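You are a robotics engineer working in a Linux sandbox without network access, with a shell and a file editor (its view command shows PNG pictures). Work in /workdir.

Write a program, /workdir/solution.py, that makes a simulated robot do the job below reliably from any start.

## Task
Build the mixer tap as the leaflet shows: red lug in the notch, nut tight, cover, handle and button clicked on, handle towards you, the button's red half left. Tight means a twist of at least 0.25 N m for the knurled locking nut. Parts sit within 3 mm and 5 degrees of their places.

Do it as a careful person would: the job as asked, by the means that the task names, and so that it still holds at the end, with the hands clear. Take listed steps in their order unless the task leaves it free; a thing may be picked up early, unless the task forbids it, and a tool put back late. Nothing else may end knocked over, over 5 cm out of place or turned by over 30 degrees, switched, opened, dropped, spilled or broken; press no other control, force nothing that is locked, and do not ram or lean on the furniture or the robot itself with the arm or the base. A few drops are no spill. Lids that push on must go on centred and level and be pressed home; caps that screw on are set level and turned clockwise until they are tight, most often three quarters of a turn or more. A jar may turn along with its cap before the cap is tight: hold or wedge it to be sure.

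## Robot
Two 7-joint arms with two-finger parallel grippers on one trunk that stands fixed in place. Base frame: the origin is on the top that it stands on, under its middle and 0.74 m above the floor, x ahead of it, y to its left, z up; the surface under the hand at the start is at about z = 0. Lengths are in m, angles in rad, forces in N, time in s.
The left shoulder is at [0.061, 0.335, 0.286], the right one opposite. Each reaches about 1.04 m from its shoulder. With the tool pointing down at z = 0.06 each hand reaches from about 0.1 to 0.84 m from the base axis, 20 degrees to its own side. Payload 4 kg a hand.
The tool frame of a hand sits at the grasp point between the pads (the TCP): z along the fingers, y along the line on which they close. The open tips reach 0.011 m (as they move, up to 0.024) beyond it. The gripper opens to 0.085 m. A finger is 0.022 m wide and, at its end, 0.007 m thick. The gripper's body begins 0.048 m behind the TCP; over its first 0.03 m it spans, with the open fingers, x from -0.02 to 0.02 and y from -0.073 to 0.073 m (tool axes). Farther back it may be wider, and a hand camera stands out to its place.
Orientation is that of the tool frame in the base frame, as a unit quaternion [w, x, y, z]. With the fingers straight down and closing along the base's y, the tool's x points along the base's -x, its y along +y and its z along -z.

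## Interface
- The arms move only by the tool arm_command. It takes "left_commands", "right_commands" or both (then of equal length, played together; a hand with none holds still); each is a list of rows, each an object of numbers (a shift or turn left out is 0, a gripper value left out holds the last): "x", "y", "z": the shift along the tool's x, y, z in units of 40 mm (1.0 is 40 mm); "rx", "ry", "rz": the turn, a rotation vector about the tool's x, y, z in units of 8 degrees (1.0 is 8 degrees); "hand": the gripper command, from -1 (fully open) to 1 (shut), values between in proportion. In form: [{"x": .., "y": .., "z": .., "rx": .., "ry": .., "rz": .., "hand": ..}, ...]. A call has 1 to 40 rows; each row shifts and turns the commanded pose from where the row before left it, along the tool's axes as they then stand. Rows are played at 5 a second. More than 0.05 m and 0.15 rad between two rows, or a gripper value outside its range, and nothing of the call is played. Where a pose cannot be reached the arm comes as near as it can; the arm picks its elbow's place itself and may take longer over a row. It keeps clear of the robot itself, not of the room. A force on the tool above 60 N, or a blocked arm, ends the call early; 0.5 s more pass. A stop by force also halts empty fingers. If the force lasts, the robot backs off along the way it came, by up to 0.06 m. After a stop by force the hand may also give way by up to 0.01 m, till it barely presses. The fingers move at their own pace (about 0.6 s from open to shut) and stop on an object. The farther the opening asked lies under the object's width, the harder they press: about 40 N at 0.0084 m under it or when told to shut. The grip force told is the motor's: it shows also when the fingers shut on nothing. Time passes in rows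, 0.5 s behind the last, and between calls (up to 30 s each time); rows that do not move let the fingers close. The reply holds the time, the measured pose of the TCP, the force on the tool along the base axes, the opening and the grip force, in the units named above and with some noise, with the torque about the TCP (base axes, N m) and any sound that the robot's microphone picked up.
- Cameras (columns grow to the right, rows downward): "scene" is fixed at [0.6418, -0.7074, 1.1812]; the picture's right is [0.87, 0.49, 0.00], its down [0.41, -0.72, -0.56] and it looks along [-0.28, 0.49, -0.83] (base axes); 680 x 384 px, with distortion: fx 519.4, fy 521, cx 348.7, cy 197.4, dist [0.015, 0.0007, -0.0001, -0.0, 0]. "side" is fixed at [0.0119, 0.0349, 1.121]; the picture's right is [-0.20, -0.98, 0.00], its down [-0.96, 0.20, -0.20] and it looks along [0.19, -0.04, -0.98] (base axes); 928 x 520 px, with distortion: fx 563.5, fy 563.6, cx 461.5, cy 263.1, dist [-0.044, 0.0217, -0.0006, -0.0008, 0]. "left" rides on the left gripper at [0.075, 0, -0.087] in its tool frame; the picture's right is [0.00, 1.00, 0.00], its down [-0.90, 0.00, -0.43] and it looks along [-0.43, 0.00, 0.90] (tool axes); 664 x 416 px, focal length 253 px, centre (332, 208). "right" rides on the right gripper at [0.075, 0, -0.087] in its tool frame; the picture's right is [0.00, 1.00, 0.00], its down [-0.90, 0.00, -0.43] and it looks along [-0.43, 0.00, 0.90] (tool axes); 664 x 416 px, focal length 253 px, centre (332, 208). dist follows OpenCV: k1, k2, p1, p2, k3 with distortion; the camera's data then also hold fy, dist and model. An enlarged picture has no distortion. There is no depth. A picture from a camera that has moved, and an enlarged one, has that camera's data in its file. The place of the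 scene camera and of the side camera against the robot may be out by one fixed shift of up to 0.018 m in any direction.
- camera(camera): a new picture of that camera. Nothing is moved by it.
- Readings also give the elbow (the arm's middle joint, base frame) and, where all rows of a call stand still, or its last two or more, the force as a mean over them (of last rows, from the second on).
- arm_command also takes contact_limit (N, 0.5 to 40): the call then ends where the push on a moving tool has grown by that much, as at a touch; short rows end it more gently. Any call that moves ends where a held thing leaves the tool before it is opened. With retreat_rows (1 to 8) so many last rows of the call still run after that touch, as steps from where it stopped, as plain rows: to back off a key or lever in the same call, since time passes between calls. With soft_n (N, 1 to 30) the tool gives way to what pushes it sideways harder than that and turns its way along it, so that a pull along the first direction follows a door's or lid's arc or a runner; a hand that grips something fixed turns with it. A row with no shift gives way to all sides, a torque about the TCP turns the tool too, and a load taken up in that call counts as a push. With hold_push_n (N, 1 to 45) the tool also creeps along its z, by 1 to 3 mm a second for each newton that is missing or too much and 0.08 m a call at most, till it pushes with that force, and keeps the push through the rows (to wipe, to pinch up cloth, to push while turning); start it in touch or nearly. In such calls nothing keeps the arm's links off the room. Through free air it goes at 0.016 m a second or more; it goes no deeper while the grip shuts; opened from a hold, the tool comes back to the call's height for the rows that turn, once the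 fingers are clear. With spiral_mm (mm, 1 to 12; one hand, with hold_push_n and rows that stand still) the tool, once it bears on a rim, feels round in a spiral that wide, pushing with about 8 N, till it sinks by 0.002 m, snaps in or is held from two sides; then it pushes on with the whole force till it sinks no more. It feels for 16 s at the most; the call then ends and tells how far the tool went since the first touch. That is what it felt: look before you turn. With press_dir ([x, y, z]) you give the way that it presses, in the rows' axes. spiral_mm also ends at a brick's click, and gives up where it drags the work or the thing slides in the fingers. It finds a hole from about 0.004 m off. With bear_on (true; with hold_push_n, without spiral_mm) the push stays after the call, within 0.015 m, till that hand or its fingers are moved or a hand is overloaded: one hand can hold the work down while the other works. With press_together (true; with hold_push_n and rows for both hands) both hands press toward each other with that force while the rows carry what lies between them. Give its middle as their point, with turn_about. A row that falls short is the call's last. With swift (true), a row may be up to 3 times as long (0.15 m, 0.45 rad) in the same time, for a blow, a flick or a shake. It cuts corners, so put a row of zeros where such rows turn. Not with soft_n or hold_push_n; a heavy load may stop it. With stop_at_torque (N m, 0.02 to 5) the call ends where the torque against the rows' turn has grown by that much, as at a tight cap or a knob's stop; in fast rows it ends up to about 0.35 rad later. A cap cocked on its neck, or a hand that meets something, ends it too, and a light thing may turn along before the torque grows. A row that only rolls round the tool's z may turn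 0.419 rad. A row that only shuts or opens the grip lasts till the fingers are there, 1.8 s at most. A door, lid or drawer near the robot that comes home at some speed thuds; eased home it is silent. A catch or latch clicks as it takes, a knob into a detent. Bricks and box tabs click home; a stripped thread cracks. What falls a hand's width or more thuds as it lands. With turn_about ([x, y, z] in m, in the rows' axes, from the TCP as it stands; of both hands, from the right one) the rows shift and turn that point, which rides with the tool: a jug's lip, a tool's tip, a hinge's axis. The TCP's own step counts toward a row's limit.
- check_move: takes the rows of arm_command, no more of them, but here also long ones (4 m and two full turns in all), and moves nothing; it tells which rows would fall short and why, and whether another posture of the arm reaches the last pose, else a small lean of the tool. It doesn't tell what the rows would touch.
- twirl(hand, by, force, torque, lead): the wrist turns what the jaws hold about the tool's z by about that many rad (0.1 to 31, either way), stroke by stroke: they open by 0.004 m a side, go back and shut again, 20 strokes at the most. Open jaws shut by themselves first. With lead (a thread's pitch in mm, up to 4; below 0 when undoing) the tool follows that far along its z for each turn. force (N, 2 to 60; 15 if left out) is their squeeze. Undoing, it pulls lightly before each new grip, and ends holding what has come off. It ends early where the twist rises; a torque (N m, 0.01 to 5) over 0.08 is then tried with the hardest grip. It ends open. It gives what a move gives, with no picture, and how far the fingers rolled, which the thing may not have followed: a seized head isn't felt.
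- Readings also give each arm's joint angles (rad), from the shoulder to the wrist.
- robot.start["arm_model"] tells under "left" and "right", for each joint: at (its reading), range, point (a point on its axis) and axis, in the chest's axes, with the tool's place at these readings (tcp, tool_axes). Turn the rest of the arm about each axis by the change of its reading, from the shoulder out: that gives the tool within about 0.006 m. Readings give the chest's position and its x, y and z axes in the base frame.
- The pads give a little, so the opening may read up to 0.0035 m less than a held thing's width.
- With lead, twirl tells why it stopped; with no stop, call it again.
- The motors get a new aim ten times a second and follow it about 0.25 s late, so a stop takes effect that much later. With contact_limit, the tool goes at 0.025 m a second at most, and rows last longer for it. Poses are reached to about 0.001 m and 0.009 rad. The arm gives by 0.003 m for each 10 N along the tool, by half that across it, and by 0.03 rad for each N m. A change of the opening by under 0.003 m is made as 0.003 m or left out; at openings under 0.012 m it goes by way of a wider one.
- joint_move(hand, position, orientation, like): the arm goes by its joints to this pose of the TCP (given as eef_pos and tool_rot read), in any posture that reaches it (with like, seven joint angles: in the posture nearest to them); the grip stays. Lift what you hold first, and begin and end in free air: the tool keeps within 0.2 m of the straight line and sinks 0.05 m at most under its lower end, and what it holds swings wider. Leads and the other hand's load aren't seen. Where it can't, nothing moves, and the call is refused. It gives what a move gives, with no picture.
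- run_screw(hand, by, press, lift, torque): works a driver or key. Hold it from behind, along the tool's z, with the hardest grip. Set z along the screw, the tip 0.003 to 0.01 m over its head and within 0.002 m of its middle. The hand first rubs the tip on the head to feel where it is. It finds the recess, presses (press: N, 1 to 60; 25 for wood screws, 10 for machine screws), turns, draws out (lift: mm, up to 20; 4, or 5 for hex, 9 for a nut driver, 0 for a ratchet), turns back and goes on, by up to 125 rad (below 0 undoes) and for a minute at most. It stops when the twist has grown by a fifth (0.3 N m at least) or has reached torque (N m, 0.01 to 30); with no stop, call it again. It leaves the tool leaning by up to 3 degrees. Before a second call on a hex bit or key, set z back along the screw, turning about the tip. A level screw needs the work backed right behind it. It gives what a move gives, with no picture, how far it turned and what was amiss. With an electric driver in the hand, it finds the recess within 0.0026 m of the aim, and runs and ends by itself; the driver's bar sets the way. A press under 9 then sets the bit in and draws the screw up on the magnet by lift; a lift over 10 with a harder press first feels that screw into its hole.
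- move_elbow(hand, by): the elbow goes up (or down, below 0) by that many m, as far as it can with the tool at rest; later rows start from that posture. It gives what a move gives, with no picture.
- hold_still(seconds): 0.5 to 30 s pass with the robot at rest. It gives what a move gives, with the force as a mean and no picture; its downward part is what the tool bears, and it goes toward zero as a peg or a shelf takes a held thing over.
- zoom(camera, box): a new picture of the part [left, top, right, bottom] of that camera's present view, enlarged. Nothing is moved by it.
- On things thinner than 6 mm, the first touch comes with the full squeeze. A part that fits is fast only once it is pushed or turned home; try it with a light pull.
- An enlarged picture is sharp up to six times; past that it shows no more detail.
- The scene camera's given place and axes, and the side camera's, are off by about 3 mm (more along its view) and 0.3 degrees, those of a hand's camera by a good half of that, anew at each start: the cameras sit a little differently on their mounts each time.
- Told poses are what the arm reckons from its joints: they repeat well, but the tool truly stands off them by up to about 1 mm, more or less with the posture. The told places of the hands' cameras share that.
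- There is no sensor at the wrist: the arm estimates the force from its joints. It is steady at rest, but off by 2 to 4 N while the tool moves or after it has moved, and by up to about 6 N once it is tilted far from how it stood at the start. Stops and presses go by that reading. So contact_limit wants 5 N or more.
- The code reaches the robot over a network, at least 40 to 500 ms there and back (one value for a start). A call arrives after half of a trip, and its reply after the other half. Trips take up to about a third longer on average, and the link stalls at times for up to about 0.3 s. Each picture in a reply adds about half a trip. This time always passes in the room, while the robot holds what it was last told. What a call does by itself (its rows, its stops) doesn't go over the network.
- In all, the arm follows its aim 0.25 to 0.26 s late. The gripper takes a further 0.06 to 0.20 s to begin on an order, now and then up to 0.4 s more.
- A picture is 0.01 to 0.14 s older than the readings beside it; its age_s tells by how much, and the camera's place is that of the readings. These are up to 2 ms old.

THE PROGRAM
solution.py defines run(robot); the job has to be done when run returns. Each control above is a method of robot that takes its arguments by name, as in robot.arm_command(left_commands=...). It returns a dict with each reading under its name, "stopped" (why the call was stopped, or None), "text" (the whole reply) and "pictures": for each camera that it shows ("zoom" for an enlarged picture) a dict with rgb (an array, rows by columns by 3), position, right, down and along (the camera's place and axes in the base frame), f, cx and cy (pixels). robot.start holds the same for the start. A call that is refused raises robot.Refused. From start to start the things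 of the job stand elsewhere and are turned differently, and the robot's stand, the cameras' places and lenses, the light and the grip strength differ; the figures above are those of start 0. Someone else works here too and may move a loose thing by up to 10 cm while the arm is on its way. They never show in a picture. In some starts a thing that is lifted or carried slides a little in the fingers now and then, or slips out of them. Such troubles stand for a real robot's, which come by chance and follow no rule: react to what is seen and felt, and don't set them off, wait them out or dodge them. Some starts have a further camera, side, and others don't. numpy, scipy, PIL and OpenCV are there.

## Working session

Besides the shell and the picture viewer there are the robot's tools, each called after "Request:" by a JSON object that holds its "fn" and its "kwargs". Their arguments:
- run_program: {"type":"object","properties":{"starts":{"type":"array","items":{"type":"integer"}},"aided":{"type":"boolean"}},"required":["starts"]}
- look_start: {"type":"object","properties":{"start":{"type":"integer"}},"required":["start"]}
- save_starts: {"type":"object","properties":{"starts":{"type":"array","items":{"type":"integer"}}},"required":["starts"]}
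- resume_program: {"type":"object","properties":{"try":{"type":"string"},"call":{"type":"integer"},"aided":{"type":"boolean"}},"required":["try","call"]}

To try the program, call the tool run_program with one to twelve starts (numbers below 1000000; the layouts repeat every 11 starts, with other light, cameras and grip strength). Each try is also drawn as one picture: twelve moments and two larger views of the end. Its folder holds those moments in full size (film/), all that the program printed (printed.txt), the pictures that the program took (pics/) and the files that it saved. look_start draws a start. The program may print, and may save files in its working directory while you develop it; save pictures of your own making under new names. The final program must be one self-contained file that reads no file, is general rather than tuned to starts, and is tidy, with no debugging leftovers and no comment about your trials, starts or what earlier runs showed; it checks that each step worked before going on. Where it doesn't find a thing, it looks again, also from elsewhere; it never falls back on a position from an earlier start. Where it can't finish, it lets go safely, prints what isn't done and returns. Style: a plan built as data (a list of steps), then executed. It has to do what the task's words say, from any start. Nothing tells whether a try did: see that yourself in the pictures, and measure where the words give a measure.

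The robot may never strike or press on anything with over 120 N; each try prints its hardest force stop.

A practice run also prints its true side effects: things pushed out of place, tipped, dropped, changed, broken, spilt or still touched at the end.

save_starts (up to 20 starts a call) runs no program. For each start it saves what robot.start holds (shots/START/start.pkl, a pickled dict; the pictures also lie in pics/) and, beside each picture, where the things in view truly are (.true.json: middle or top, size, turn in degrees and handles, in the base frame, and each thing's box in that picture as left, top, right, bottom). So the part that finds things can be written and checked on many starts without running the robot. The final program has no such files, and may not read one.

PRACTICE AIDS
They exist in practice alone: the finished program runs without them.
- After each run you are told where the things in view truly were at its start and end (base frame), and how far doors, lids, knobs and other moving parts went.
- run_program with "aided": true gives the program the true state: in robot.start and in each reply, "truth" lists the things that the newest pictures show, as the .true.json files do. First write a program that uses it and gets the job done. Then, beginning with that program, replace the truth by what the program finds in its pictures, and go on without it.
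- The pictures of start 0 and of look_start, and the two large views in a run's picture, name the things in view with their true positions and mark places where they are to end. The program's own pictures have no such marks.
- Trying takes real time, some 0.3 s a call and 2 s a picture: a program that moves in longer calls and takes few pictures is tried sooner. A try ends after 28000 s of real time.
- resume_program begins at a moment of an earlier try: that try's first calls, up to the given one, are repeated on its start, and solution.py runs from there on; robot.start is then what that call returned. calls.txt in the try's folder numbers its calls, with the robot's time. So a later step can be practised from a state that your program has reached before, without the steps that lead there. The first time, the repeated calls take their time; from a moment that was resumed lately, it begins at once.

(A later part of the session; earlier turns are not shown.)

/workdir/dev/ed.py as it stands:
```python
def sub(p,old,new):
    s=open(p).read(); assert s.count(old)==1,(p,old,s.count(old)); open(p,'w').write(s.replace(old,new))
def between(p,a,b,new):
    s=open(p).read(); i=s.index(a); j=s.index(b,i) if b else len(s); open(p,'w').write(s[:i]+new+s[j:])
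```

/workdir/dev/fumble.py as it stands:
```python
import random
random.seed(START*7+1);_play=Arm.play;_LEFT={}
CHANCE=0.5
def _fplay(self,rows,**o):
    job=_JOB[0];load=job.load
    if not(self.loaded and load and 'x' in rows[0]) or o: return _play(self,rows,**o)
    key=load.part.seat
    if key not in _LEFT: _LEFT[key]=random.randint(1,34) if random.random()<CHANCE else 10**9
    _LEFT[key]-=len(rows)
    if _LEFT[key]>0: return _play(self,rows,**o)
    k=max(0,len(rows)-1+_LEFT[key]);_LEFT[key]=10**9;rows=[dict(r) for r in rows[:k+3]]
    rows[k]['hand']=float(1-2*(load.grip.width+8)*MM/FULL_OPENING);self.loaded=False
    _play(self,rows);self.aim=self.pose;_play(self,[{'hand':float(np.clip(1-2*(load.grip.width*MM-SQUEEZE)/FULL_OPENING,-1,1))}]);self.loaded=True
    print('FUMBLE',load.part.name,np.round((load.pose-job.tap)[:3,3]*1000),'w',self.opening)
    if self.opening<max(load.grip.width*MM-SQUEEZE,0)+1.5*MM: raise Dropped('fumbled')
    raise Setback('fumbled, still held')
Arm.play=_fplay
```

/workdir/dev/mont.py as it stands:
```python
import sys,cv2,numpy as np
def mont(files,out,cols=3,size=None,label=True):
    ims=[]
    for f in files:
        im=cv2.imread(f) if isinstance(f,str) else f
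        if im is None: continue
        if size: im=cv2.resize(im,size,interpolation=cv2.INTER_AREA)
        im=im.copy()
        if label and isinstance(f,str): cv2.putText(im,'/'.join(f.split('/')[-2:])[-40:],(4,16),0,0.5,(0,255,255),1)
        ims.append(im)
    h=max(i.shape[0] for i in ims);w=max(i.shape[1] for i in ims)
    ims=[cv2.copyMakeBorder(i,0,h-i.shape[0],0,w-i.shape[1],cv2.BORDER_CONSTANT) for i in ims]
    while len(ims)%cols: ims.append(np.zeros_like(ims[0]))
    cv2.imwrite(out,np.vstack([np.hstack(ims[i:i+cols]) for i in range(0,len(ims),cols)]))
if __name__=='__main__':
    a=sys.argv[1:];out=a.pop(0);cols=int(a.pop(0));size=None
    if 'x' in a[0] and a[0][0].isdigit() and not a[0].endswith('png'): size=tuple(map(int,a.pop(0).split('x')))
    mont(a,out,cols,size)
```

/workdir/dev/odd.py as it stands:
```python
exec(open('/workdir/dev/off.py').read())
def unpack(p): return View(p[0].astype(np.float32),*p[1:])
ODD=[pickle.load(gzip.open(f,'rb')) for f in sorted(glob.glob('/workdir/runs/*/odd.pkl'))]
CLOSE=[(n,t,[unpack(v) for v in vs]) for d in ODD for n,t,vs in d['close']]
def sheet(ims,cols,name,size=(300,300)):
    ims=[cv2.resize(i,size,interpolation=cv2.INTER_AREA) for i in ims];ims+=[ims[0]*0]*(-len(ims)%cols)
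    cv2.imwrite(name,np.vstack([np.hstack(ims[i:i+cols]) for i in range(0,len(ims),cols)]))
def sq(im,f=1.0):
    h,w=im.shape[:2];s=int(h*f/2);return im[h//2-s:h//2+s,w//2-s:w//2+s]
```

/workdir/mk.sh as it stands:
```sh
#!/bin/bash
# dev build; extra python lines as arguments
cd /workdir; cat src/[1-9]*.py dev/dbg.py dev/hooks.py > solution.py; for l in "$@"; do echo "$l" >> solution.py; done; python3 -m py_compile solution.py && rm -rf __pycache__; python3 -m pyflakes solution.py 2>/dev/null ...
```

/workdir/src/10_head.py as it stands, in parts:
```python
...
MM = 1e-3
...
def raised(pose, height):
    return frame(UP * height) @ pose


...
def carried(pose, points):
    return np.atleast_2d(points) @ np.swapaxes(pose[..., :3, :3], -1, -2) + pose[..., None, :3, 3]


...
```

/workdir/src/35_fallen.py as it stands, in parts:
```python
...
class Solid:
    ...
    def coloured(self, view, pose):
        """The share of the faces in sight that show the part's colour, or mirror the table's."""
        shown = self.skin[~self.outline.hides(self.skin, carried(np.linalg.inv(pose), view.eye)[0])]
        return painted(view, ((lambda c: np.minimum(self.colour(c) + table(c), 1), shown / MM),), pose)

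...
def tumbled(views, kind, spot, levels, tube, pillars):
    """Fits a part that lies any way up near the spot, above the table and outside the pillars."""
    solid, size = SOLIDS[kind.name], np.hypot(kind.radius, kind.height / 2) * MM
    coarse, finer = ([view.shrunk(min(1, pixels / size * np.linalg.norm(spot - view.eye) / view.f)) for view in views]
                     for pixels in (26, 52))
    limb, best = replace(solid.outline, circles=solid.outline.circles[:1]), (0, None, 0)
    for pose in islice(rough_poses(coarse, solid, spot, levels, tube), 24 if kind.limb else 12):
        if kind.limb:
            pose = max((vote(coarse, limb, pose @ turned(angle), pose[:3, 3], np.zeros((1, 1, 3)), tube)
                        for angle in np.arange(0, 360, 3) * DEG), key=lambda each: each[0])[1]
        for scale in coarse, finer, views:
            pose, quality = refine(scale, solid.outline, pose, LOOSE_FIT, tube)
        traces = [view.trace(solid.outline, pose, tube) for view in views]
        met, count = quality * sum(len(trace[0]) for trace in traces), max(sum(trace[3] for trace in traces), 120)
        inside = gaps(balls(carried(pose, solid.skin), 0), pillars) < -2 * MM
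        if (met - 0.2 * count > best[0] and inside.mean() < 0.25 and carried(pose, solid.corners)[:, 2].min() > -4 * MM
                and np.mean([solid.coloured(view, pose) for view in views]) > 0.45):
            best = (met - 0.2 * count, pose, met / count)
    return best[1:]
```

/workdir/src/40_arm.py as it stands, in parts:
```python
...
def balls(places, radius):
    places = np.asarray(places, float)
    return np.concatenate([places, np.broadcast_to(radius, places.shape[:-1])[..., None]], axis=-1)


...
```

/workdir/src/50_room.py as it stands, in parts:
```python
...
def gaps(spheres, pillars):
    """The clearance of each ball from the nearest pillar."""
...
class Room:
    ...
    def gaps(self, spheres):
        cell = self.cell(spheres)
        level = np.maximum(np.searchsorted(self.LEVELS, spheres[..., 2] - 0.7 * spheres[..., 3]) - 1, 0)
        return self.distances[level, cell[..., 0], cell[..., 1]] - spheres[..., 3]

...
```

```bash
cd /workdir && cat dev/res1.py; cat src/50_room.py src/60_mover.py
```

```text
exec(open('/workdir/dev/odd.py').read())
job=load_job('054_start2',13)
def trial(i,P):
    part=job.parts[PLAN[i].seat];old=part.pose,part.mounted;part.mounted=False;part.pose=P;part.askew=True
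    t0=time.time();rs=sorted(job.rescues(part),key=lambda r:r.cost)
    s=f"{part.name:12s} tilt {tilt(P)/DEG:4.0f}: {len(rs)} routes {time.time()-t0:.0f}s"
    for r in rs[:1]:
        held=np.linalg.solve(r.poses[2],P);L=SOLIDS[part.name].landings(np.linalg.inv(held)[None],hand_balls(r.choice.opening))[0]
        s+=f" cost {r.cost:.1f} {r.arm.name} lean {np.arccos(-r.poses[2][2,2])/DEG:.0f} -> tilt {tilt(L)/DEG:.0f} lean {np.arccos(-(L@np.linalg.inv(held))[2,2])/DEG:.0f} z {L[2,3]*1000:.0f} held at {np.round(carried(held,[0,0,r.choice.tips*MM])[0]*1000-[0,0,tip_reach(r.choice.width*MM)*1000],1)}"
    print(s);part.pose,part.mounted=old
for i in (13,9,11,3,8,12,4,2):
    k=PLAN[i].seat.kind
    for tl in (180,90):
        R=frame(rotation=spin(2,0.7)@spin(1 if not k.limb else 0,tl*DEG));low=carried(R,SOLIDS[k.name].corners)[:,2].min()
        trial(i,frame((0.348,-0.169,-low-0.001))@R)
# ---------------------------------------------------------------- the room, and routes through it

def pillar(place, radius, low, high, direction=0.0, reach=(0.0, 0.0)):
    """An upright cylinder; reach draws it out along and across the direction, into a box with round corners."""
    return [place[0], place[1], (low + high) / 2, radius, (high - low) / 2, direction, *reach]


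def pillars_of(spheres):
    spheres = np.reshape(spheres, (-1, 4))
    return np.column_stack([spheres, 0.8 * spheres[:, 3], np.zeros((len(spheres), 3))])


TABLE_MARGIN = 1.25     # balls of the hand keep this many radii above the table
MAST = np.array([pillar((0, 0), 0.05, 0, 0.08), pillar((-0.1, 0), 0.07, 0.76, 0.9),
                 pillar((-0.016, 0), 0.012, 0.075, 0.11, reach=(0.076, 0.016))]
                + [pillar((-0.266 * (z - 0.1), 0), 0.027, z - 0.02, z + 0.02) for z in np.arange(0.12, 0.74, 0.04)])


def beside(places, obstacle):
    """How far the places are from a pillar, seen from above."""
    x, y, _, radius, _, direction, length, width = obstacle
    local = (places[..., :2] - (x, y)) @ spin(2, direction)[:2, :2]
    return np.hypot(np.maximum(np.abs(local[..., 0]) - length, 0), np.maximum(np.abs(local[..., 1]) - width, 0)) - radius


def gaps(spheres, pillars):
    """The clearance of each ball from the nearest pillar."""
    nearest = np.full(spheres.shape[:-1], np.inf)
    for obstacle in pillars:
        aside, above = beside(spheres, obstacle), np.abs(spheres[..., 2] - obstacle[2]) - obstacle[4]
        outside = np.hypot(np.maximum(aside, 0), np.maximum(above, 0))
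        nearest = np.minimum(nearest, outside + np.minimum(np.maximum(aside, above), 0))
    return nearest - spheres[..., 3]


def crowding(spheres, clearances, margin=0.008):
    """A cost for balls that come near something; it is about 1 for each that touches."""
    return (np.maximum(1 - clearances / (margin + 0.5 * spheres[..., 3]), 0) ** 2).sum(-1)


def hindrance(spheres, pillars, margin=0.008):
    clearances = gaps(spheres, pillars)
    return np.where(clearances.min(-1) > -2 * MM, crowding(spheres, clearances, margin), np.inf)


class Room:
    """How high unknown things may stand: wherever a camera saw bare table, its line of sight was free."""
    CELL, CORNER, SHAPE = 5 * MM, np.array([-0.4, -0.85]), (260, 360)
    LEVELS = np.array([0.0, 0.02, 0.04, 0.07, 0.11, 0.16, 0.22])

    def __init__(self):
        self.cells = self.CORNER + self.CELL * np.moveaxis(np.indices(self.SHAPE), 0, -1)
        self.free = np.zeros(self.LEVELS.shape + self.SHAPE, bool)
        self.known = np.zeros(self.SHAPE, bool)
        self.distances = np.zeros(self.free.shape, np.float32)

    def add(self, view):
        bare = cv2.morphologyEx((view.bare > 0.5).astype(np.uint8), cv2.MORPH_OPEN, np.ones((3, 3)))
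        for index, level in enumerate(self.LEVELS):
            self.free[index:] |= view.sample(bare, view.project(balls(self.cells, level))) > 0

    def leave_out(self, pillars):
        """Works out the distances to unknown things, which are all but these."""
        for obstacle in pillars:
            self.known |= beside(self.cells, obstacle) < 12 * MM
        for index, free in enumerate(self.free):
            self.distances[index] = self.CELL * cv2.distanceTransform(np.uint8(self.known | free), cv2.DIST_L2, 3)

    def cell(self, places):
        return np.clip(np.round((places[..., :2] - self.CORNER) / self.CELL).astype(int), 0, np.array(self.SHAPE) - 1)

    def gaps(self, spheres):
        cell = self.cell(spheres)
        level = np.maximum(np.searchsorted(self.LEVELS, spheres[..., 2] - 0.7 * spheres[..., 3]) - 1, 0)
        return self.distances[level, cell[..., 0], cell[..., 1]] - spheres[..., 3]

    def doubt(self, spheres):
        """A cost for balls in or near space that was never seen to be free; high up, only walls can be there."""
        near = np.clip(1 - self.gaps(spheres) / (0.008 + 0.5 * spheres[..., 3]), 0, 2) ** 2
        return (near * np.where(spheres[..., 2] > 0.28, 0.03, 0.25)).sum(-1)


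@dataclass
class Route:
    """Tool poses that one arm can pass through in straight lines, and its joint angles there."""
    arm: Arm
    poses: np.ndarray
    joints: np.ndarray
    cost: float
    choice: object


def routes(arm, poses, hand, pillars, room, bias=0.0, cargo=NO_BALLS, start=None):
    """Rates choices of pose sequences (choices by poses by 4 by 4); returns the feasible ones, best first."""
    start = arm.joints if start is None else start
    joints, slack = (np.stack(values) for values in zip(*(arm.solve(poses, swivel) for swivel in SWIVELS)))
    feasible = (slack.min(-1) > 0.04) & (np.abs(np.diff(joints, axis=2)).max((2, 3), initial=0) < 2)
    cost = np.where(feasible, 4 * np.maximum(0.35 - slack.min(-1), 0) + 0.8 * SWIVELS[:, None] ** 2 + bias, np.inf)
    cost += 0.06 * np.abs(joints[:, :, 0] - start).max(-1)
    cost[feasible] += hindrance(arm.link_balls(joints[feasible]), pillars).max(-1, initial=0)
    joints, cost = joints[cost.argmin(0), np.arange(len(poses))], cost.min(0)
    feasible = np.isfinite(cost)
    spheres = carried_balls(poses[feasible], np.vstack([hand, cargo]))
    cost[feasible] += (hindrance(spheres, pillars) + room.doubt(spheres)).max(-1, initial=0)
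    cost[feasible] += np.where((spheres[..., 2] < spheres[..., 3] - 5 * MM).any((1, 2)), np.inf, 0)
    if len(cargo):
        swings = arm.chain(np.linspace(start, joints[feasible, 0], 16, axis=1))[2]
        cost[feasible] += hindrance(carried_balls(swings, cargo), pillars, margin=0.03).max(-1, initial=0)
    return [Route(arm, poses[choice], joints[choice], cost[choice], choice)
            for choice in np.argsort(cost) if np.isfinite(cost[choice])]


# ---------------------------------------------------------------- moving about

CARRY_HEIGHT, PARK_HEIGHT = 0.29, 0.37
YAWS = np.arange(0, 360, 15) * DEG


class Mover:
    """Takes either arm to a place, with the other one out of its way."""

    def __init__(self, robot):
        self.robot, readings = robot, dict(robot.start)
        self.arms = [Arm(robot, name, readings) for name in ("left", "right")]
        self.worker, self.room = self.arms[0], Room()
        self.frame_parts = np.vstack([MAST] + [
            [pillar(arm.shoulder, 0.05, 0, 0.2), pillar(arm.shoulder, 0.065, 0.2, 0.34),
             pillar(arm.shoulder - [0.025, 0, 0], 0.04, 0, 0.12)] for arm in self.arms])
        for arm in self.arms:
            self.room.add(View.of(robot.start["pictures"][arm.name], arm.mount, arm.gain))
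        self.room.leave_out(self.frame_parts)

    def other(self, arm):
        return self.arms[arm is self.arms[0]]

    def rise(self, arm, height=CARRY_HEIGHT):
        for _ in range(2):
            if arm.aim[2, 3] < height - 0.005:
                arm.line(arm.overhead(arm.aim, height), step=0.025)

    def make_way(self, arm, joints):
        """Parks the other arm if it is near this one at any of these joint angles."""
        spheres = arm.all_balls(joints)
        idle, busy = self.other(arm), pillars_of(spheres[spheres[..., 3] > 5 * MM])
        if gaps(idle.all_balls(idle.joints), busy).min() > 0.05:
            return
        self.rise(idle)
        radius, azimuth, turn = grid((0.17, 0.23, 0.3), np.arange(-120, 121, 20) * DEG, YAWS[::3])
        places = idle.shoulder * [1, 1, 0] + np.column_stack([radius * np.cos(azimuth), radius * np.sin(azimuth),
                                                              np.full(len(radius), PARK_HEIGHT)])
        poses, hand = hands_down(places, azimuth + turn)[:, None], hand_balls(idle.opening)
        nearness = hindrance(carried_balls(poses[:, 0], hand), busy, margin=0.1)
        places = routes(idle, poses, hand, np.vstack([self.frame_parts, busy]), self.room, nearness)[:60]
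        for route in sorted(places, key=lambda each: each.cost + 3 * hindrance(idle.link_balls(each.joints[0]), busy, 0.12)):
            if idle.swing(route.poses[0], route.joints[0]):
                return

    def go(self, route):
        """Swings the arm to the route's first pose; tells whether it is there and can go on from there."""
        arm = route.arm
        self.rise(arm)
        self.make_way(arm, np.vstack([np.linspace(arm.joints, route.joints[0], 6)[1:], route.joints[1:]]))
        if "no clear posture" in arm.check(route.poses[-1:]) or not arm.swing(route.poses[0], route.joints[0]):
            return False
        return apart(arm.pose, route.poses[0])[0] < 0.005 and "fall short" not in arm.check(route.poses)

    def take(self, choices):
        """Follows the first of the routes that the robot accepts up to its first pose."""
        for route in sorted(choices, key=lambda choice: choice.cost)[:30]:
            if self.go(route):
                self.worker = route.arm
                return route
        raise Setback("no way there is clear")
```

```bash
cd /workdir && cat src/40_arm.py
```

```text
# ---------------------------------------------------------------- arms

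CAMERA = frame((0.075, 0, -0.087), np.column_stack([(0, 1, 0), (-0.903, 0, -0.4297), (-0.4297, 0, 0.903)]))
CAMERA_F, CAMERA_SIZE = 252.7, np.array([664, 416])
FULL_OPENING = 0.085
NO_BALLS = np.zeros((0, 4))
SWIVELS = np.array([0.0, 0.45, -0.45, 0.9, -0.9])


def tip_reach(opening):
    """How far the finger tips stand beyond the TCP; they swing forward as they close."""
    return np.sqrt(0.0575 ** 2 - (opening / 2 - 0.0055) ** 2) - 0.033


def balls(places, radius):
    places = np.asarray(places, float)
    return np.concatenate([places, np.broadcast_to(radius, places.shape[:-1])[..., None]], axis=-1)


def carried_balls(pose, local):
    return balls(carried(pose, local[:, :3]), local[:, 3])


def hand_balls(opening):
    """Balls (x, y, z, radius) in the tool frame that cover the fingers, the camera and the wrist."""
    tip, pad = tip_reach(opening) / MM, opening / 2 / MM
    finger = [(x, pad + 3.5, tip - back, 4) for x in (-7, 0, 7) for back in (4, 13)]
    finger += [(0, pad + 10, tip - 29, 11), (0, pad + 14, tip - 47, 15), (0, 43 + pad / 4, -63, 20), (0, 18, -66, 20)]
    rest = [(0, 0, -100, 40), (0, 0, -140, 46), (0, 0, -195, 46), (0, 0, -250, 48), (0, 0, -310, 55),
            (75, 0, -87, 27), (58, 22, -150, 28), (58, -22, -150, 28)]
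    return np.vstack([finger, np.multiply(finger, (1, -1, 1, 1)), rest]) * MM


class Arm:
    """One arm: its kinematics, its moves and its camera."""

    def __init__(self, robot, name, readings):
        self.robot, self.name, self.readings = robot, name, readings
        self.aim, self.mount, self.tap = self.pose, np.zeros(6), None
        self.loaded, self.cargo, self.clicks = False, NO_BALLS, 0
        self.gain = colour_gain(robot.start["pictures"][name]["rgb"], np.ones(3))
        model = robot.start["arm_model"][name]
        points, axes = np.array(model["point"] + [model["tcp"]]), unit(np.array(model["axis"]))
        for joint, angle in enumerate(model["at"]):
            undo = Rotation.from_rotvec(-angle * axes[joint])
            points[joint + 1:] = undo.apply(points[joint + 1:] - points[joint]) + points[joint]
            axes[joint + 1:] = axes[joint + 1:] @ undo.as_matrix().T
        self.signs, self.range = np.round(axes.sum(1)), np.array(model["range"])
        self.shoulder = np.append(points[0, :2], points[1, 2]) + readings["chest position"]
        self.lengths = np.diff(points[[1, 3, 5, 7], 2])

    def reading(self, name):
        return np.array(self.readings[f"{self.name}_{name}"], float)

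    @property
    def pose(self):
        return frame(self.reading("eef_pos"), Rotation.from_quat(np.roll(self.reading("tool_rot"), -1)).as_matrix())

    @property
    def opening(self):
        return float(self.reading("gripper_width"))

    @property
    def joints(self):
        return self.reading("joint angles")

    def chain(self, joints):
        """Elbow, wrist and tool pose for joint angles."""
        angles, rotation, place, places = joints * self.signs, np.eye(3), self.shoulder, []
        for link, length in enumerate(self.lengths):
            rotation = rotation @ spin(2, angles[..., 2 * link]) @ spin(1, angles[..., 2 * link + 1])
            place = place + length * rotation[..., 2]
            places.append(place)
        tool = np.zeros(place.shape[:-1] + (4, 4))
        tool[..., :3, :3], tool[..., :3, 3], tool[..., 3, 3] = rotation @ spin(2, angles[..., 6] + np.pi), place, 1
        return places[0], places[1], tool

    def link_balls(self, joints):
        """Balls (x, y, z, radius) along the upper arm and the forearm."""
        elbow, wrist, _ = self.chain(joints)
        places = [self.shoulder + (elbow - self.shoulder) * share for share in (0.4, 0.6, 0.8, 1)]
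        places += [elbow + (wrist - elbow) * share for share in (0.25, 0.5, 0.75)]
        return balls(np.stack(places, axis=-2), 0.06)

    def all_balls(self, joints):
        hand = carried_balls(self.chain(joints)[2], np.vstack([hand_balls(self.opening), self.cargo]))
        return np.concatenate([self.link_balls(joints), hand], axis=-2)

    def solve(self, poses, swivel):
        """Joint angles for poses at a swivel of the upper arm, and how far they stay from the joints' ends."""
        upper, fore, hand = self.lengths
        x, y, z = np.moveaxis(poses[..., :3, 3] - hand * poses[..., :3, 2] - self.shoulder, -1, 0)
        bend = np.arccos(np.clip((x * x + y * y + z * z - upper ** 2 - fore ** 2) / (2 * upper * fore), -1, 1))
        out, along = fore * np.sin(bend), upper + fore * np.cos(bend)
        square = x * x + y * y - (out * np.sin(swivel)) ** 2
        ahead = np.sqrt(np.maximum(square, 0))
        pan = wrapped(np.arctan2(y, x) - np.arctan2(out * np.sin(swivel), ahead))
        lift = np.arctan2(ahead, z) - np.arctan2(out * np.cos(swivel), along)
        forearm = spin(2, pan) @ spin(1, lift) @ spin(2, swivel) @ spin(1, bend)
        rest = np.swapaxes(forearm, -1, -2) @ poses[..., :3, :3] @ spin(2, np.pi)
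        side = np.where(rest[..., 0, 2] < 0, -1, 1)
        joints = self.signs * np.stack(np.broadcast_arrays(
            pan, lift, swivel, bend, np.arctan2(side * rest[..., 1, 2], side * rest[..., 0, 2]),
            side * np.arccos(np.clip(rest[..., 2, 2], -1, 1)),
            np.arctan2(side * rest[..., 2, 1], -side * rest[..., 2, 0])), axis=-1)
        slack = np.minimum(joints - self.range[:, 0], self.range[:, 1] - joints).min(-1)
        return joints, np.where(square > 0, np.minimum(slack, bend - 0.25), -1)

    def overhead(self, poses, height):
        """The poses raised to the height, and drawn towards the shoulder where they would be out of reach."""
        lifted = at_least(poses, height)
        wrist = lifted[..., :3, 3] - self.lengths[2] * lifted[..., :3, 2] - self.shoulder
        reach = np.sqrt(np.maximum((self.lengths[:2].sum() - 0.02) ** 2 - wrist[..., 2:] ** 2, 0))
        beyond = np.linalg.norm(wrist[..., :2], axis=-1, keepdims=True) - reach
        lifted[..., :2, 3] -= unit(wrist[..., :2]) * np.clip(beyond, 0, 0.1)
        return lifted

    def call(self, control, **arguments):
        reply = getattr(self.robot, control)(**arguments)
        self.readings.update(reply)
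        self.clicks += any(word in str(reply.get("heard")) for word in ("snap", "click"))
        if self.loaded and "left the tool" in (reply["stopped"] or ""):
            self.aim = self.pose
            raise Dropped("the part slipped out of the fingers")
        return reply

    @staticmethod
    def rows(start, goal, step, angle_step=0.14):
        """Rows of arm_command that lead from the start straight to the goal."""
        distance, angle = apart(start, goal)
        count = max(1, int(np.ceil(max(distance / step, angle / angle_step))))
        turn = Rotation.from_matrix(start[:3, :3].T @ goal[:3, :3]).as_rotvec() / count
        shift = start[:3, :3].T @ (goal[:3, 3] - start[:3, 3]) / count
        return [dict(zip(("x", "y", "z", "rx", "ry", "rz"),
                         np.append(Rotation.from_rotvec(-row * turn).apply(shift) / 0.04, turn / (8 * DEG)).tolist()))
                for row in range(count)]

    def play(self, rows, **options):
        return self.call("arm_command", **{f"{self.name}_commands": rows}, **options)

    def line(self, goal, step=0.035, **options):
        """Moves straight to the goal; returns why the move stopped early, or None."""
        step = max(step, apart(self.aim, goal)[0] / 39.5)
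        stopped = self.play(self.rows(self.aim, goal, step), **options)["stopped"]
        distance, angle = apart(self.pose, goal)
        short = not options and (distance > 4 * MM or angle > 2 * DEG)
        self.aim = self.pose if stopped or short else goal
        return stopped or ("the arm fell short" if short else None)

    def move(self, goal, **options):
        stopped = self.line(goal, **options)
        if stopped:
            raise Setback(stopped)

    def follow(self, poses):
        """Passes through the poses without a halt."""
        rows = [row for start, goal in zip([self.aim, *poses], poses) for row in self.rows(start, goal, 0.03)]
        for first in range(0, len(rows), 40):
            stopped = self.play(rows[first:first + 40])["stopped"]
            if stopped:
                self.aim = self.pose
                raise Setback(stopped)
        self.aim = poses[-1]

    def check(self, poses):
        """The robot's verdict on the straight ways from pose to pose."""
        rows = [row for start, goal in zip([self.aim, *poses], poses) for row in self.rows(start, goal, 4, 7)]
        return self.robot.check_move(**{f"{self.name}_commands": rows})["text"]

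    def settle(self, goal):
        """Goes to the goal and takes out the error that the readings show."""
        self.move(goal, step=0.02)
        for _ in range(2):
            distance, angle = apart(self.pose, goal)
            if distance < 0.8 * MM and angle < 0.6 * DEG:
                break
            self.line(halfway(self.aim, goal @ np.linalg.inv(self.pose) @ self.aim))

    def swing(self, goal, joints):
        """Goes to the goal by the joints; tells whether the robot took the order."""
        quaternion = np.roll(Rotation.from_matrix(goal[:3, :3]).as_quat(), 1)
        try:
            stopped = self.call("joint_move", hand=self.name, position=goal[:3, 3].tolist(),
                                orientation=quaternion.tolist(), like=np.asarray(joints).tolist())["stopped"]
        except self.robot.Refused:
            return False
        self.aim = self.pose if stopped else goal
        return True

    def feel_round(self, force):
        """Presses down in a small spiral, till what the hand holds sinks in."""
        self.play([{"z": 0.0}] * 2, hold_push_n=force, spiral_mm=4, press_dir=(-self.aim[2, :3]).tolist())
        self.aim = self.pose

    def twirl(self, angle, pitch, torque):
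        """Screws on what is between the fingers; returns why that ended, or None if it keeps turning."""
        stopped = None
        while angle > 0 and not stopped:
            stopped = self.call("twirl", hand=self.name, by=15, lead=pitch, torque=torque)["stopped"]
            self.aim, angle = self.pose, angle - 15
        return stopped

    def set_opening(self, opening):
        self.play([{"hand": float(np.clip(1 - 2 * opening / FULL_OPENING, -1, 1))}])

    def picture(self):
        picture = self.robot.camera(camera=self.name)["pictures"][self.name]
        self.gain = colour_gain(picture["rgb"], self.gain)
        return View.of(picture, self.mount, self.gain)

    def enlarged(self, middle, half):
        middle = np.clip(middle, half, CAMERA_SIZE - half)
        box = np.round(np.append(middle - half, middle + half)).astype(int).tolist()
        return View.of(self.robot.zoom(camera=self.name, box=box)["pictures"]["zoom"], self.mount, self.gain)

    def tiles(self):
        """Enlarged pictures that together cover the view above the fingers' joints."""
        return [self.enlarged(CAMERA_SIZE * middle, CAMERA_SIZE * 0.175)
                for middle in product((0.175, 0.5, 0.825), (0.175, 0.5))]

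    def zoom(self, point, radius):
        """An enlarged picture of the ball of this radius around the point."""
        local = np.linalg.solve(self.pose @ CAMERA, np.append(point, 1))[:3]
        middle = CAMERA_SIZE / 2 + CAMERA_F * local[:2] / local[2]
        half = CAMERA_SIZE / 2 * np.clip(CAMERA_F * radius * np.linalg.norm(local) / local[2] ** 2 / 208, 1 / 6, 1)
        return self.enlarged(middle, half)
```

```bash
cd /workdir && python3 - <<'E'
import sys;sys.path.insert(0,'dev')
from ed import *
sub('src/35_fallen.py',"""        inside = gaps(balls(carried(pose, solid.skin), 0), pillars) < -2 * MM
        if (met - 0.2 * count > best[0] and inside.mean() < 0.25 and carried(pose, solid.corners)[:, 2].min() > -4 * MM
                and np.mean([solid.coloured(view, pose) for view in views]) > 0.45):
            best = (met - 0.2 * count, pose, met / count)
""","""        inside = gaps(balls(carried(pose, solid.skin), 0), pillars) < -2 * MM
        sunk = max(-carried(pose, solid.corners)[:, 2].min(), 0)
        if (met - 0.2 * count > best[0] and inside.mean() < 0.25 and sunk < 4 * MM
                and np.mean([solid.coloured(view, pose) for view in views]) > 0.45):
            best = (met - 0.2 * count, raised(pose, sunk), met / count)
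""")
sub('dev/res1.py',"-low-0.001","-low")
E
python3 dev/res1.py; ./mk.sh "$(cat dev/fumble.py)"
```

```text
button       tilt  180: 48 routes 2s cost 17.4 right lean 70 -> tilt 66 lean 44 z 12 held at [-7.  0. -4.]
button       tilt   90: 48 routes 0s cost 3.7 left lean 15 -> tilt 3 lean 72 z 2 held at [-7. -0. -4.]
nut          tilt  180: 48 routes 1s cost 17.0 right lean 70 -> tilt 60 lean 50 z 26 held at [-7.  0. -4.]
nut          tilt   90: 48 routes 1s cost 2.4 left lean 25 -> tilt 0 lean 70 z 5 held at [-0.  0. -8.]
dome cover   tilt  180: 48 routes 3s cost 15.2 left lean 45 -> tilt 57 lean 78 z 23 held at [ 0.  0. -4.]
dome cover   tilt   90: 48 routes 1s cost 2.4 left lean 25 -> tilt 0 lean 70 z 4 held at [-0. -0. -8.]
plinth ring  tilt  180: 48 routes 1s cost 16.7 right lean 40 -> tilt 63 lean 77 z 29 held at [ 7.  0. -4.]
plinth ring  tilt   90: 48 routes 1s cost 2.9 left lean 25 -> tilt 3 lean 67 z 6 held at [ 0.  0. -8.]
cartridge    tilt  180: 48 routes 1s cost 12.4 left lean 60 -> tilt 39 lean 81 z 14 held at [-0.  0. -4.]
cartridge    tilt   90: 96 routes 0s cost 3.1 left lean 15 -> tilt 0 lean 75 z -0 held at [ 0. -0. -8.]
handle       tilt  180: 48 routes 3s cost 14.4 left lean 45 -> tilt 54 lean 81 z 27 held at [ 0. -0. -8.]
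handle       tilt   90: 48 routes 0s cost 3.9 right lean 38 -> tilt 0 lean 55 z 5 held at [ 7.  0. -4.]
slide ring   tilt  180: 48 routes 0s cost 19.5 left lean 25 -> tilt 78 lean 77 z 30 held at [ 7. -0. -2.]
slide ring   tilt   90: 48 routes 1s cost 3.2 left lean 25 -> tilt 0 lean 70 z 2 held at [-7.  0. -5.]
gasket       tilt  180: 0 routes 0s
gasket       tilt   90: 24 routes 0s cost 6.4 left lean 47 -> tilt 0 lean 45 z 5 held at [  7.  -24.5  -5. ]
```

Request:
{"fn": "run_program", "kwargs": {"starts": [2,7,10,14]}}

```text
start 2: the program ran to its end; ended at 1109 s after 682 calls; force stops 0; side effects: none; picture: runs/056_start2/film.png
truly, at the start (base frame, m): base gasket middle [0.238, 0.341, 0.016], turned -94.0 degrees; plinth ring middle [0.321, 0.293, 0.007], turned -143.0 degrees; slide ring middle [0.231, 0.255, 0.016], turned -94.0 degrees; swivel spout middle [0.105, -0.189, 0.025], turned -103.0 degrees; slide ring middle [0.225, 0.17, 0.016], turned -94.0 degrees; valve cartridge middle [0.136, -0.012, 0.036], turned -70.0 degrees; knurled locking nut middle [0.013, 0.151, 0.008], turned -5.0 degrees; dome cover middle [0.329, -0.289, 0.012], turned 167.0 degrees; tap handle middle [0.337, -0.177, 0.017], turned 97.0 degrees; hot and cold button middle [0.4, -0.307, 0.006], turned 163.0 degrees; mixer tap leaflet middle [0.518, 0.094, 0.133], turned -85.0 degrees; tap carton middle [0.63, 0.47, 0.035], turned -86.0 degrees; ring rest middle [0.231, 0.255, 0.007], turned -94.0 degrees
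truly, at the end (base frame, m): base gasket middle [0.255, -0.001, 0.032], turned -56.0 degrees; plinth ring middle [0.255, 0.0, 0.041], turned -108.0 degrees; slide ring middle [0.255, -0.001, 0.049], turned -112.0 degrees; swivel spout middle [0.177, -0.002, 0.086], turned -89.0 degrees; slide ring middle [0.255, 0.0, 0.105], turned -31.0 degrees; valve cartridge middle [0.254, 0.001, 0.116], turned -89.0 degrees; knurled locking nut middle [0.013, 0.151, 0.008], turned -5.0 degrees; dome cover middle [0.329, -0.289, 0.012], turned 167.0 degrees; tap handle middle [0.337, -0.177, 0.017], turned 97.0 degrees; hot and cold button middle [0.4, -0.307, 0.006], turned 163.0 degrees; tap carton middle [0.63, 0.47, 0.035], turned -86.0 degrees; prop block middle [0.225, -0.323, 0.017], turned -90.0 degrees; ring rest middle [0.234, 0.256, 0.007], turned -94.0 degrees
FUMBLE plinth ring [ 66. 292.  33.] w 0.0464
plinth ring on the gasket: fumbled
plinth ring on the gasket: the part slipped out of the fingers
FUMBLE slide ring [ -6.  66. 135.] w 0.0404
lower slide ring on: fumbled
FUMBLE cartridge [-126.   19.  113.] w 0.0
room made for the spout: fumbled
upper slide ring on: the part slipped out of the fingers
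nut tight: not found: nut
Not done: nut tight; spout towards the robot; dome cover clicked on; handle clicked on, towards the robot; button clicked on, red half left

start 7: the program ran to its end; ended at 1267 s after 660 calls; force stops 0; side effects: none; picture: runs/056_start7/film.png
truly, at the start (base frame, m): base gasket middle [0.404, 0.308, 0.016], turned -118.0 degrees; plinth ring middle [0.132, 0.243, 0.007], turned 76.0 degrees; slide ring middle [0.364, 0.232, 0.016], turned -118.0 degrees; swivel spout middle [-0.072, 0.119, 0.025], turned -33.0 degrees; slide ring middle [0.324, 0.156, 0.016], turned -118.0 degrees; valve cartridge middle [0.446, 0.14, 0.036], turned 169.0 degrees; knurled locking nut middle [0.329, 0.354, 0.008], turned -90.0 degrees; dome cover middle [0.071, -0.191, 0.012], turned -142.0 degrees; tap handle middle [0.238, -0.029, 0.017], turned 165.0 degrees; hot and cold button middle [0.098, -0.09, 0.006], turned 118.0 degrees; mixer tap leaflet middle [0.424, -0.089, 0.133], turned -136.0 degrees; ring rest middle [0.364, 0.232, 0.007], turned -118.0 degrees
truly, at the end (base frame, m): base gasket middle [0.18, 0.102, 0.032], turned 114.0 degrees; plinth ring middle [0.18, 0.103, 0.041], turned 151.0 degrees; slide ring middle [0.18, 0.102, 0.105], turned -170.0 degrees; swivel spout middle [0.125, 0.157, 0.086], turned -135.0 degrees; slide ring middle [0.18, 0.102, 0.049], turned -136.0 degrees; valve cartridge middle [0.18, 0.104, 0.116], turned -135.0 degrees; knurled locking nut middle [0.18, 0.102, 0.115], turned -174.0 degrees; dome cover middle [0.18, 0.102, 0.12], turned 169.0 degrees; tap handle middle [0.157, 0.127, 0.153], turned -135.0 degrees; hot and cold button middle [0.181, 0.103, 0.164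], turned -135.0 degrees; ring rest middle [0.362, 0.234, 0.007], turned -119.0 degrees; mixer tap leaflet middle [0.424, -0.089, 0.133], turned -136.0 degrees; hose carton middle [0.12, -0.502, 0.025], turned -140.0 degrees; prop block middle [-0.069, -0.105, 0.017], turned -135.0 degrees
FUMBLE gasket [ 45.  41. 175.] w 0.0
gasket on the body: fumbled
FUMBLE plinth ring [-17.  46. 135.] w 0.0461
plinth ring on the gasket: fumbled
FUMBLE slide ring [ -0.  -1. 134.] w 0.0403
upper slide ring on: fumbled
upper slide ring on: the slide ring isn't to be seen on the tap
FUMBLE cartridge [247.  33.  85.] w 0.0
cartridge in, its red lug in the notch: fumbled
FUMBLE dome cover [-102. -273.   85.] w 0.0461
dome cover clicked on: fumbled
FUMBLE button [-39. -89. 161.] w 0.0077
button clicked on, red half left: fumbled
The tap is built.

start 10: the program ran to its end; ended at 1539 s after 671 calls; force stops 0; side effects: none; picture: runs/056_start10/film.png
truly, at the start (base frame, m): base gasket middle [0.255, 0.562, 0.016], turned -58.0 degrees; plinth ring middle [0.407, 0.288, 0.007], turned 74.0 degrees; slide ring middle [0.3, 0.489, 0.016], turned -58.0 degrees; swivel spout middle [0.195, 0.16, 0.036], turned 25.0 degrees; slide ring middle [0.344, 0.416, 0.016], turned -58.0 degrees; valve cartridge middle [0.073, 0.448, 0.036], turned -72.0 degrees; knurled locking nut middle [0.051, 0.224, 0.008], turned 114.0 degrees; dome cover middle [0.289, 0.01, 0.012], turned 171.0 degrees; tap handle middle [0.391, 0.168, 0.017], turned 129.0 degrees; hot and cold button middle [0.419, 0.073, 0.006], turned -150.0 degrees; mixer tap leaflet middle [0.566, 0.234, 0.133], turned -91.0 degrees; prop block middle [0.225, -0.123, 0.017], turned -90.0 degrees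; ring rest middle [0.3, 0.489, 0.007], turned -58.0 degrees; tap carton middle [0.63, 0.67, 0.035], turned -86.0 degrees
truly, at the end (base frame, m): base gasket middle [0.255, 0.201, 0.032], turned -174.0 degrees; plinth ring middle [0.255, 0.2, 0.041], turned 106.0 degrees; slide ring middle [0.295, 0.487, 0.016], turned -61.0 degrees; swivel spout middle [0.053, 0.143, 0.019], turned 75.0 degrees; slide ring middle [0.255, 0.2, 0.049], turned -30.0 degrees; valve cartridge middle [0.073, 0.448, 0.036], turned -72.0 degrees; knurled locking nut middle [0.11, 0.105, 0.008], turned 114.0 degrees; dome cover middle [0.289, 0.01, 0.012], turned 171.0 degrees; tap handle middle [0.391, 0.168, 0.017], turned 129.0 degrees; hot and cold button middle [0.419, 0.073, 0.006], turned -150.0 degrees
FUMBLE gasket [ -2. 362.  34.] w 0.0
gasket on the body: fumbled
FUMBLE plinth ring [101.  59. 116.] w 0.0464
plinth ring on the gasket: fumbled
plinth ring on the gasket: the part slipped out of the fingers
FUMBLE spout [-49.  16. 135.] w 0.04
spout on: fumbled
spout on: no hand gets at the spout
spout on: not found: spout
Not done: spout on; upper slide ring on; cartridge in, its red lug in the notch; nut tight; spout towards the robot; dome cover clicked on; handle clicked on, towards the robot; button clicked on, red half left

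start 14: the program ran to its end; ended at 1118 s after 533 calls; force stops 0; side effects: none; picture: runs/056_start14/film.png
truly, at the start (base frame, m): base gasket middle [0.139, 0.23, 0.016], turned -74.0 degrees; plinth ring middle [0.397, 0.176, 0.007], turned -11.0 degrees; slide ring middle [0.163, 0.148, 0.016], turned -74.0 degrees; swivel spout middle [0.17, -0.101, 0.036], turned 37.0 degrees; slide ring middle [0.187, 0.065, 0.016], turned -74.0 degrees; valve cartridge middle [0.366, -0.124, 0.036], turned 90.0 degrees; knurled locking nut middle [0.433, 0.277, 0.008], turned 148.0 degrees; dome cover middle [0.415, -0.37, 0.012], turned -163.0 degrees; tap handle middle [0.293, -0.286, 0.017], turned -90.0 degrees; hot and cold button middle [0.393, -0.281, 0.006], turned 3.0 degrees; mixer tap leaflet middle [0.572, -0.181, 0.133], turned -91.0 degrees; tap carton middle [0.63, 0.37, 0.035], turned -86.0 degrees; ring rest middle [0.163, 0.148, 0.007], turned -74.0 degrees
truly, at the end (base frame, m): base gasket middle [0.255, -0.1, 0.032], turned -18.0 degrees; plinth ring middle [0.255, -0.1, 0.041], turned -107.0 degrees; slide ring middle [0.255, -0.1, 0.104], turned -121.0 degrees; swivel spout middle [0.177, -0.1, 0.087], turned -91.0 degrees; slide ring middle [0.255, -0.1, 0.049], turned -88.0 degrees; valve cartridge middle [0.254, -0.1, 0.116], turned -90.0 degrees; knurled locking nut middle [0.255, -0.1, 0.115], turned 71.0 degrees; dome cover middle [0.255, -0.1, 0.12], turned -133.0 degrees; tap handle middle [0.221, -0.101, 0.153], turned -89.0 degrees; hot and cold button middle [0.256, -0.1, 0.164], turned -90.0 degrees; mixer tap leaflet middle [0.572, -0.181, 0.133], turned -91.0 degrees; ring rest middle [0.163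, 0.146, 0.007], turned -73.0 degrees; prop block middle [0.225, -0.423, 0.017], turned -90.0 degrees
FUMBLE gasket [-55. 153.  99.] w 0.0
gasket on the body: fumbled
FUMBLE slide ring [-49. 120. 113.] w 0.0399
lower slide ring on: fumbled
FUMBLE handle [ 28. -74. 162.] w 0.0285
handle clicked on, towards the robot: fumbled
The tap is built.
```

```bash
cd /workdir && grep -v "^   #" runs/056_start2/log.txt | sed -n '/=== 5/,$p' | cut -c1-170 | head -120; grep -A12 "search:" runs/056_start2/log.txt
```

```text
=== 5 room made for the spout (call 253, t 413, real 297)
  take right cost 0.16 yaw 111 lean 0 swivel -0.00
    f048_lying_cartridge q 0.55 xyz [136.66 -11.54   0.44] head -160.4 z [ 0. -0.] | d [0.5 0.2 0.4] 1.2deg
    f049_still_cartridge q 0.87 d [-0.1 -0.4 -0.1]
  set down at tilt 0 from 0
!! FUMBLE cartridge [-126.   19.  113.] w 0.0
!! room made for the spout: fumbled
  take right cost 0.10 yaw 9 lean 0 swivel -0.00
  odd spots [[141.0, -96.0]]
  take left cost -1.35 yaw 65 lean 0 swivel 0.00
    f050_tumbled_cartridge q 0.65 spot [141. -96.   0.] xyz [163. -83.  16.] tilt 89 12s
    f051_lying_cartridge q 0.00 xyz [159.05 -85.12   0.02] head 54.2 z [ 0. -0.] | d [-3.6 -2.   0. ] 92.7deg
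    f052_lying_cartridge q 0.00 xyz [163.54 -80.81  -0.  ] head 156.1 z [0. 0.] | d [ 0.9  2.3 -0. ] 9.2deg
    f053_lying_cartridge q 0.00 xyz [159.27 -80.46  -0.02] head -87.3 z [0. 0.] | d [-3.4  2.7 -0. ] 125.8deg
  examine True askew
=== 6 spout on (call 291, t 470, real 335)
  take left cost 1.42 yaw -13 lean 12 swivel 0.00
    f054_lying_spout q 0.65 xyz [ 178.76 -202.74    1.06] head 166.9 z [-3.2 -1.2] | d [-6.7  2.7  0.7] 2.0deg
    f055_lying_spout q 0.87 xyz [ 186.54 -205.11    5.36] head 166.7 z [-12.9   1.8] | d [1.1 0.4 0.1] 0.9deg
    f056_still_spout q 0.84 d [-0.9 -0.9 -1.3]
  carried, tcp z 0.176 yaw -0 lean 0
    f057_gripped_spout q 0.71 xyz [252.72   1.8  133.79] head 179.9 z [ 1.1 -0.1] | d [-1.8  0.8 -1.3] 0.9deg
    f058_gripped_spout q 0.67 xyz [254.65   1.07 122.03] head 179.9 z [ 0.1 -0.1] | d [-0.2  0.2 -0.5] 0.2deg
  lower to 109.0 -> 108.7
  lower to 49.5 -> 50.4
    f059_seated_spout q 0.87 xyz [253.75   0.59  52.78] head -179.1 z [-0.3 -0. ] | d [-0.8 -0.4  1.6] 0.9deg
  inspect spout 1.6 mm 0.9 deg
=== 7 upper slide ring on (call 316, t 516, real 349)
  take right cost 0.25 yaw 72 lean 0 swivel -0.00
    f060_lying_slide q 0.00 xyz [226.46 165.47   0.36] head 87.0 z [0. 0.] | d [-1.7 -4.2  0.4] 0.0deg
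    f061_lying_slide q 0.86 xyz [228.29 169.35  14.2 ] head -93.0 z [0. 0.] | d [ 0.1 -0.3  0.2] 180.0deg
    f062_still_slide q 0.85 d [ 0.2 -0.1 -0.1]
!! upper slide ring on: the part slipped out of the fingers
  take right cost 0.06 yaw 37 lean 0 swivel -0.00
  odd spots [[226.0, 168.0]]
  take right cost -1.69 yaw -145 lean 0 swivel -0.00
    f063_tumbled_slide q 0.62 spot [226. 170.   0.] xyz [226. 170.  14.] tilt 1 18s
    f064_lying_slide q 0.00 xyz [222.6  168.14   0.21] head 59.6 z [0. 0.] | d [-3.6 -1.4  0.2] 0.0deg
    f065_lying_slide q 0.00 xyz [226.68 166.03   0.08] head 59.6 z [-0.  0.] | d [ 0.5 -3.5  0.1] 0.0deg
    f066_lying_slide q 0.00 xyz [229.01 172.22   0.12] head 59.6 z [-0. -0.] | d [2.8 2.7 0.1] 0.0deg
    f067_lying_slide q 0.78 xyz [226.57 169.2   14.05] head -93.4 z [ 0. -0.] | d [ 0.4 -0.3  0. ] 153.0deg
    f068_lying_slide q 0.74 xyz [226.23 169.56  14.11] head -93.4 z [-0.  0.] | d [0.  0.  0.1] 153.0deg
    f069_lying_slide q 0.71 xyz [225.93 169.71  14.2 ] head -93.4 z [-0. -0.] | d [-0.3  0.2  0.2] 153.0deg
  examine True 
  take right cost 0.26 yaw 102 lean 0 swivel -0.00
    f070_lying_slide q 0.00 xyz [227.19 164.86   0.39] head -93.4 z [0. 0.] | d [ 0.6 -4.3  0.3] 0.0deg
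    f071_lying_slide q 0.88 xyz [226.33 168.68  13.64] head 86.6 z [ 0. -0.] | d [-0.2 -0.5 -0.4] 180.0deg
    f072_still_slide q 0.84 d [-0.1  0.6  0.2]
  carried, tcp z 0.150 yaw 120 lean 0
    f073_gripped_slide q 0.77 xyz [253.68  -0.09 135.52] head -75.0 z [ 0.4 -0.5] | d [-0.9  0.7  1. ] 0.5deg
  lower to 110.2 -> 109.4
    f074_seated_slide q 0.84 xyz [254.92  -0.1  102.66] head 179.8 z [-0.9 -0.2] | d [0.2 0.1 1.3] 1.0deg
  inspect slide ring 1.3 mm 0.0 deg
=== 8 cartridge in, its red lug in the notch (call 375, t 603, real 399)
  take left cost 1.86 yaw -147 lean 24 swivel 0.00
  set down at tilt 0 from 89
  carried, tcp z 0.115 yaw -180 lean 65
  take right cost 0.16 yaw -54 lean 0 swivel -0.00
  odd spots [[102.0, -140.0], [-47.0, -160.0]]
  take left cost -1.40 yaw -25 lean 0 swivel 0.00
    f075_tumbled_cartridge q 0.71 spot [ 103. -142.   -0.] xyz [ 103. -142.    0.] tilt 0 19s
    f076_lying_cartridge q 0.52 xyz [ 102.39 -141.54   -0.28] head -134.6 z [-0.  0.] | d [-0.6  0.4 -0.3] 134.7deg
    f077_lying_cartridge q 0.51 xyz [ 102.6  -142.45   -0.04] head -132.5 z [-0.  0.] | d [-0.4 -0.5 -0. ] 132.6deg
    f078_lying_cartridge q 0.39 xyz [ 102.8  -141.95   -0.39] head -131.8 z [ 0. -0.] | d [-0.2 -0.  -0.4] 131.9deg
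  examine True 
  take left cost 0.20 yaw -45 lean 0 swivel 0.00
    f079_lying_cartridge q 0.49 xyz [ 102.59 -141.9    -0.46] head -134.5 z [-0. -0.] | d [ 0.2 -0.4 -0.2] 0.1deg
    f080_still_cartridge q 0.81 d [-0.2  0.3  0.1]
  carried, tcp z 0.216 yaw -90 lean 0
    f081_gripped_cartridge q 0.83 xyz [253.73   0.72 134.4 ] head 180.0 z [0.3 0.3] | d [-0.6 -0.4  0.3] 0.3deg
  lower to 106.0 -> 105.5
  lower to 77.0 -> 80.0
    f082_seated_cartridge q 0.82 xyz [254.71   0.88  80.32] head -179.9 z [0.2 0.3] | d [ 0.2 -0.1  0.7] 0.4deg
  inspect cartridge 0.7 mm 0.1 deg
=== 9 nut tight (call 440, t 724, real 464)
  take right cost 0.32 yaw -0 lean 0 swivel -0.00
    f083_lying_nut q 0.18 xyz [ 13.45 150.41  -0.16] head 0.0 z [-0.  0.] | d [-0.1 -2.  -0.1] 0.0deg
  take right cost 0.17 yaw 85 lean 0 swivel -0.00
  odd spots [[12.0, 155.0]]
  take right cost -1.20 yaw -130 lean 0 swivel -0.00
    f084_tumbled_nut q 0.29 spot [ 12. 151.  -0.] xyz [ 13. 151.  29.] tilt 179 38s
  examine False 
  take left cost 0.16 yaw -95 lean 0 swivel 0.00
  odd spots [[12.0, 149.0]]
  take right cost 0.45 yaw 90 lean 0 swivel -0.00
  odd spots [[13.0, 155.0]]
  take left cost 0.05 yaw 0 lean 0 swivel 0.00
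  odd spots [[23.0, 154.0]]
  take right cost 0.07 yaw 90 lean 0 swivel -0.00
  odd spots [[21.0, 150.0]]
  take left cost 0.13 yaw -90 lean 0 swivel 0.00
  odd spots [[32.0, 139.0]]
  take right cost -1.26 yaw -130 lean 0 swivel -0.00
    f085_tumbled_nut q 0.37 spot [ 32. 139.   0.] xyz [ 13. 151.   4.] tilt 9 20s
  examine False 
  take left cost 0.37 yaw 180 lean 0 swivel 0.45
  odd spots []
  take left cost 0.18 yaw 0 lean 0 swivel 0.00
  odd spots [[36.0, 160.0]]
  take right cost -1.19 yaw -130 lean 0 swivel -0.00
    f086_tumbled_nut q 0.33 spot [ 36. 160.   0.] xyz [ 12. 150.  27.] tilt 173 23s
  examine False 
  take left cost 0.37 yaw -90 lean 0 swivel 0.00
  odd spots [[26.0, 128.0]]
  take right cost 0.03 yaw 0 lean 0 swivel -0.00
  odd spots [[25.0, 129.0]]
  take left cost 0.11 yaw 0 lean 0 swivel 0.00
  odd spots [[28.0, 160.0]]
  take left cost 0.12 yaw 180 lean 0 swivel 0.00
  odd spots []
  take right cost 0.09 yaw 0 lean 0 swivel -0.00
  odd spots [[23.0, 144.0]]
  take left cost 0.09 yaw 180 lean 0 swivel 0.00
  odd spots []
  take left cost 0.50 yaw -90 lean 0 swivel 0.45
  odd spots []
  take left cost 0.62 yaw 180 lean 0 swivel 0.45
  odd spots []
  take right cost 1.03 yaw -165 lean 0 swivel 0.45
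  odd spots []
```

```bash
cd /workdir && ls runs/056_start2/f08[3-6]*.jpg; python3 dev/mont.py my/m.png 1 runs/056_start2/f083*.jpg runs/056_start2/f084*.jpg runs/056_start2/f085*.jpg; grep "nut" runs/056_start2/log.txt | head -5
```

```text
runs/056_start2/f083_lying_nut.jpg
runs/056_start2/f084_tumbled_nut.jpg
runs/056_start2/f085_tumbled_nut.jpg
runs/056_start2/f086_tumbled_nut.jpg
=== 9 nut tight (call 440, t 724, real 464)
    f083_lying_nut q 0.18 xyz [ 13.45 150.41  -0.16] head 0.0 z [-0.  0.] | d [-0.1 -2.  -0.1] 0.0deg
    f084_tumbled_nut q 0.29 spot [ 12. 151.  -0.] xyz [ 13. 151.  29.] tilt 179 38s
    f085_tumbled_nut q 0.37 spot [ 32. 139.   0.] xyz [ 13. 151.   4.] tilt 9 20s
    f086_tumbled_nut q 0.33 spot [ 36. 160.   0.] xyz [ 12. 150.  27.] tilt 173 23s
```

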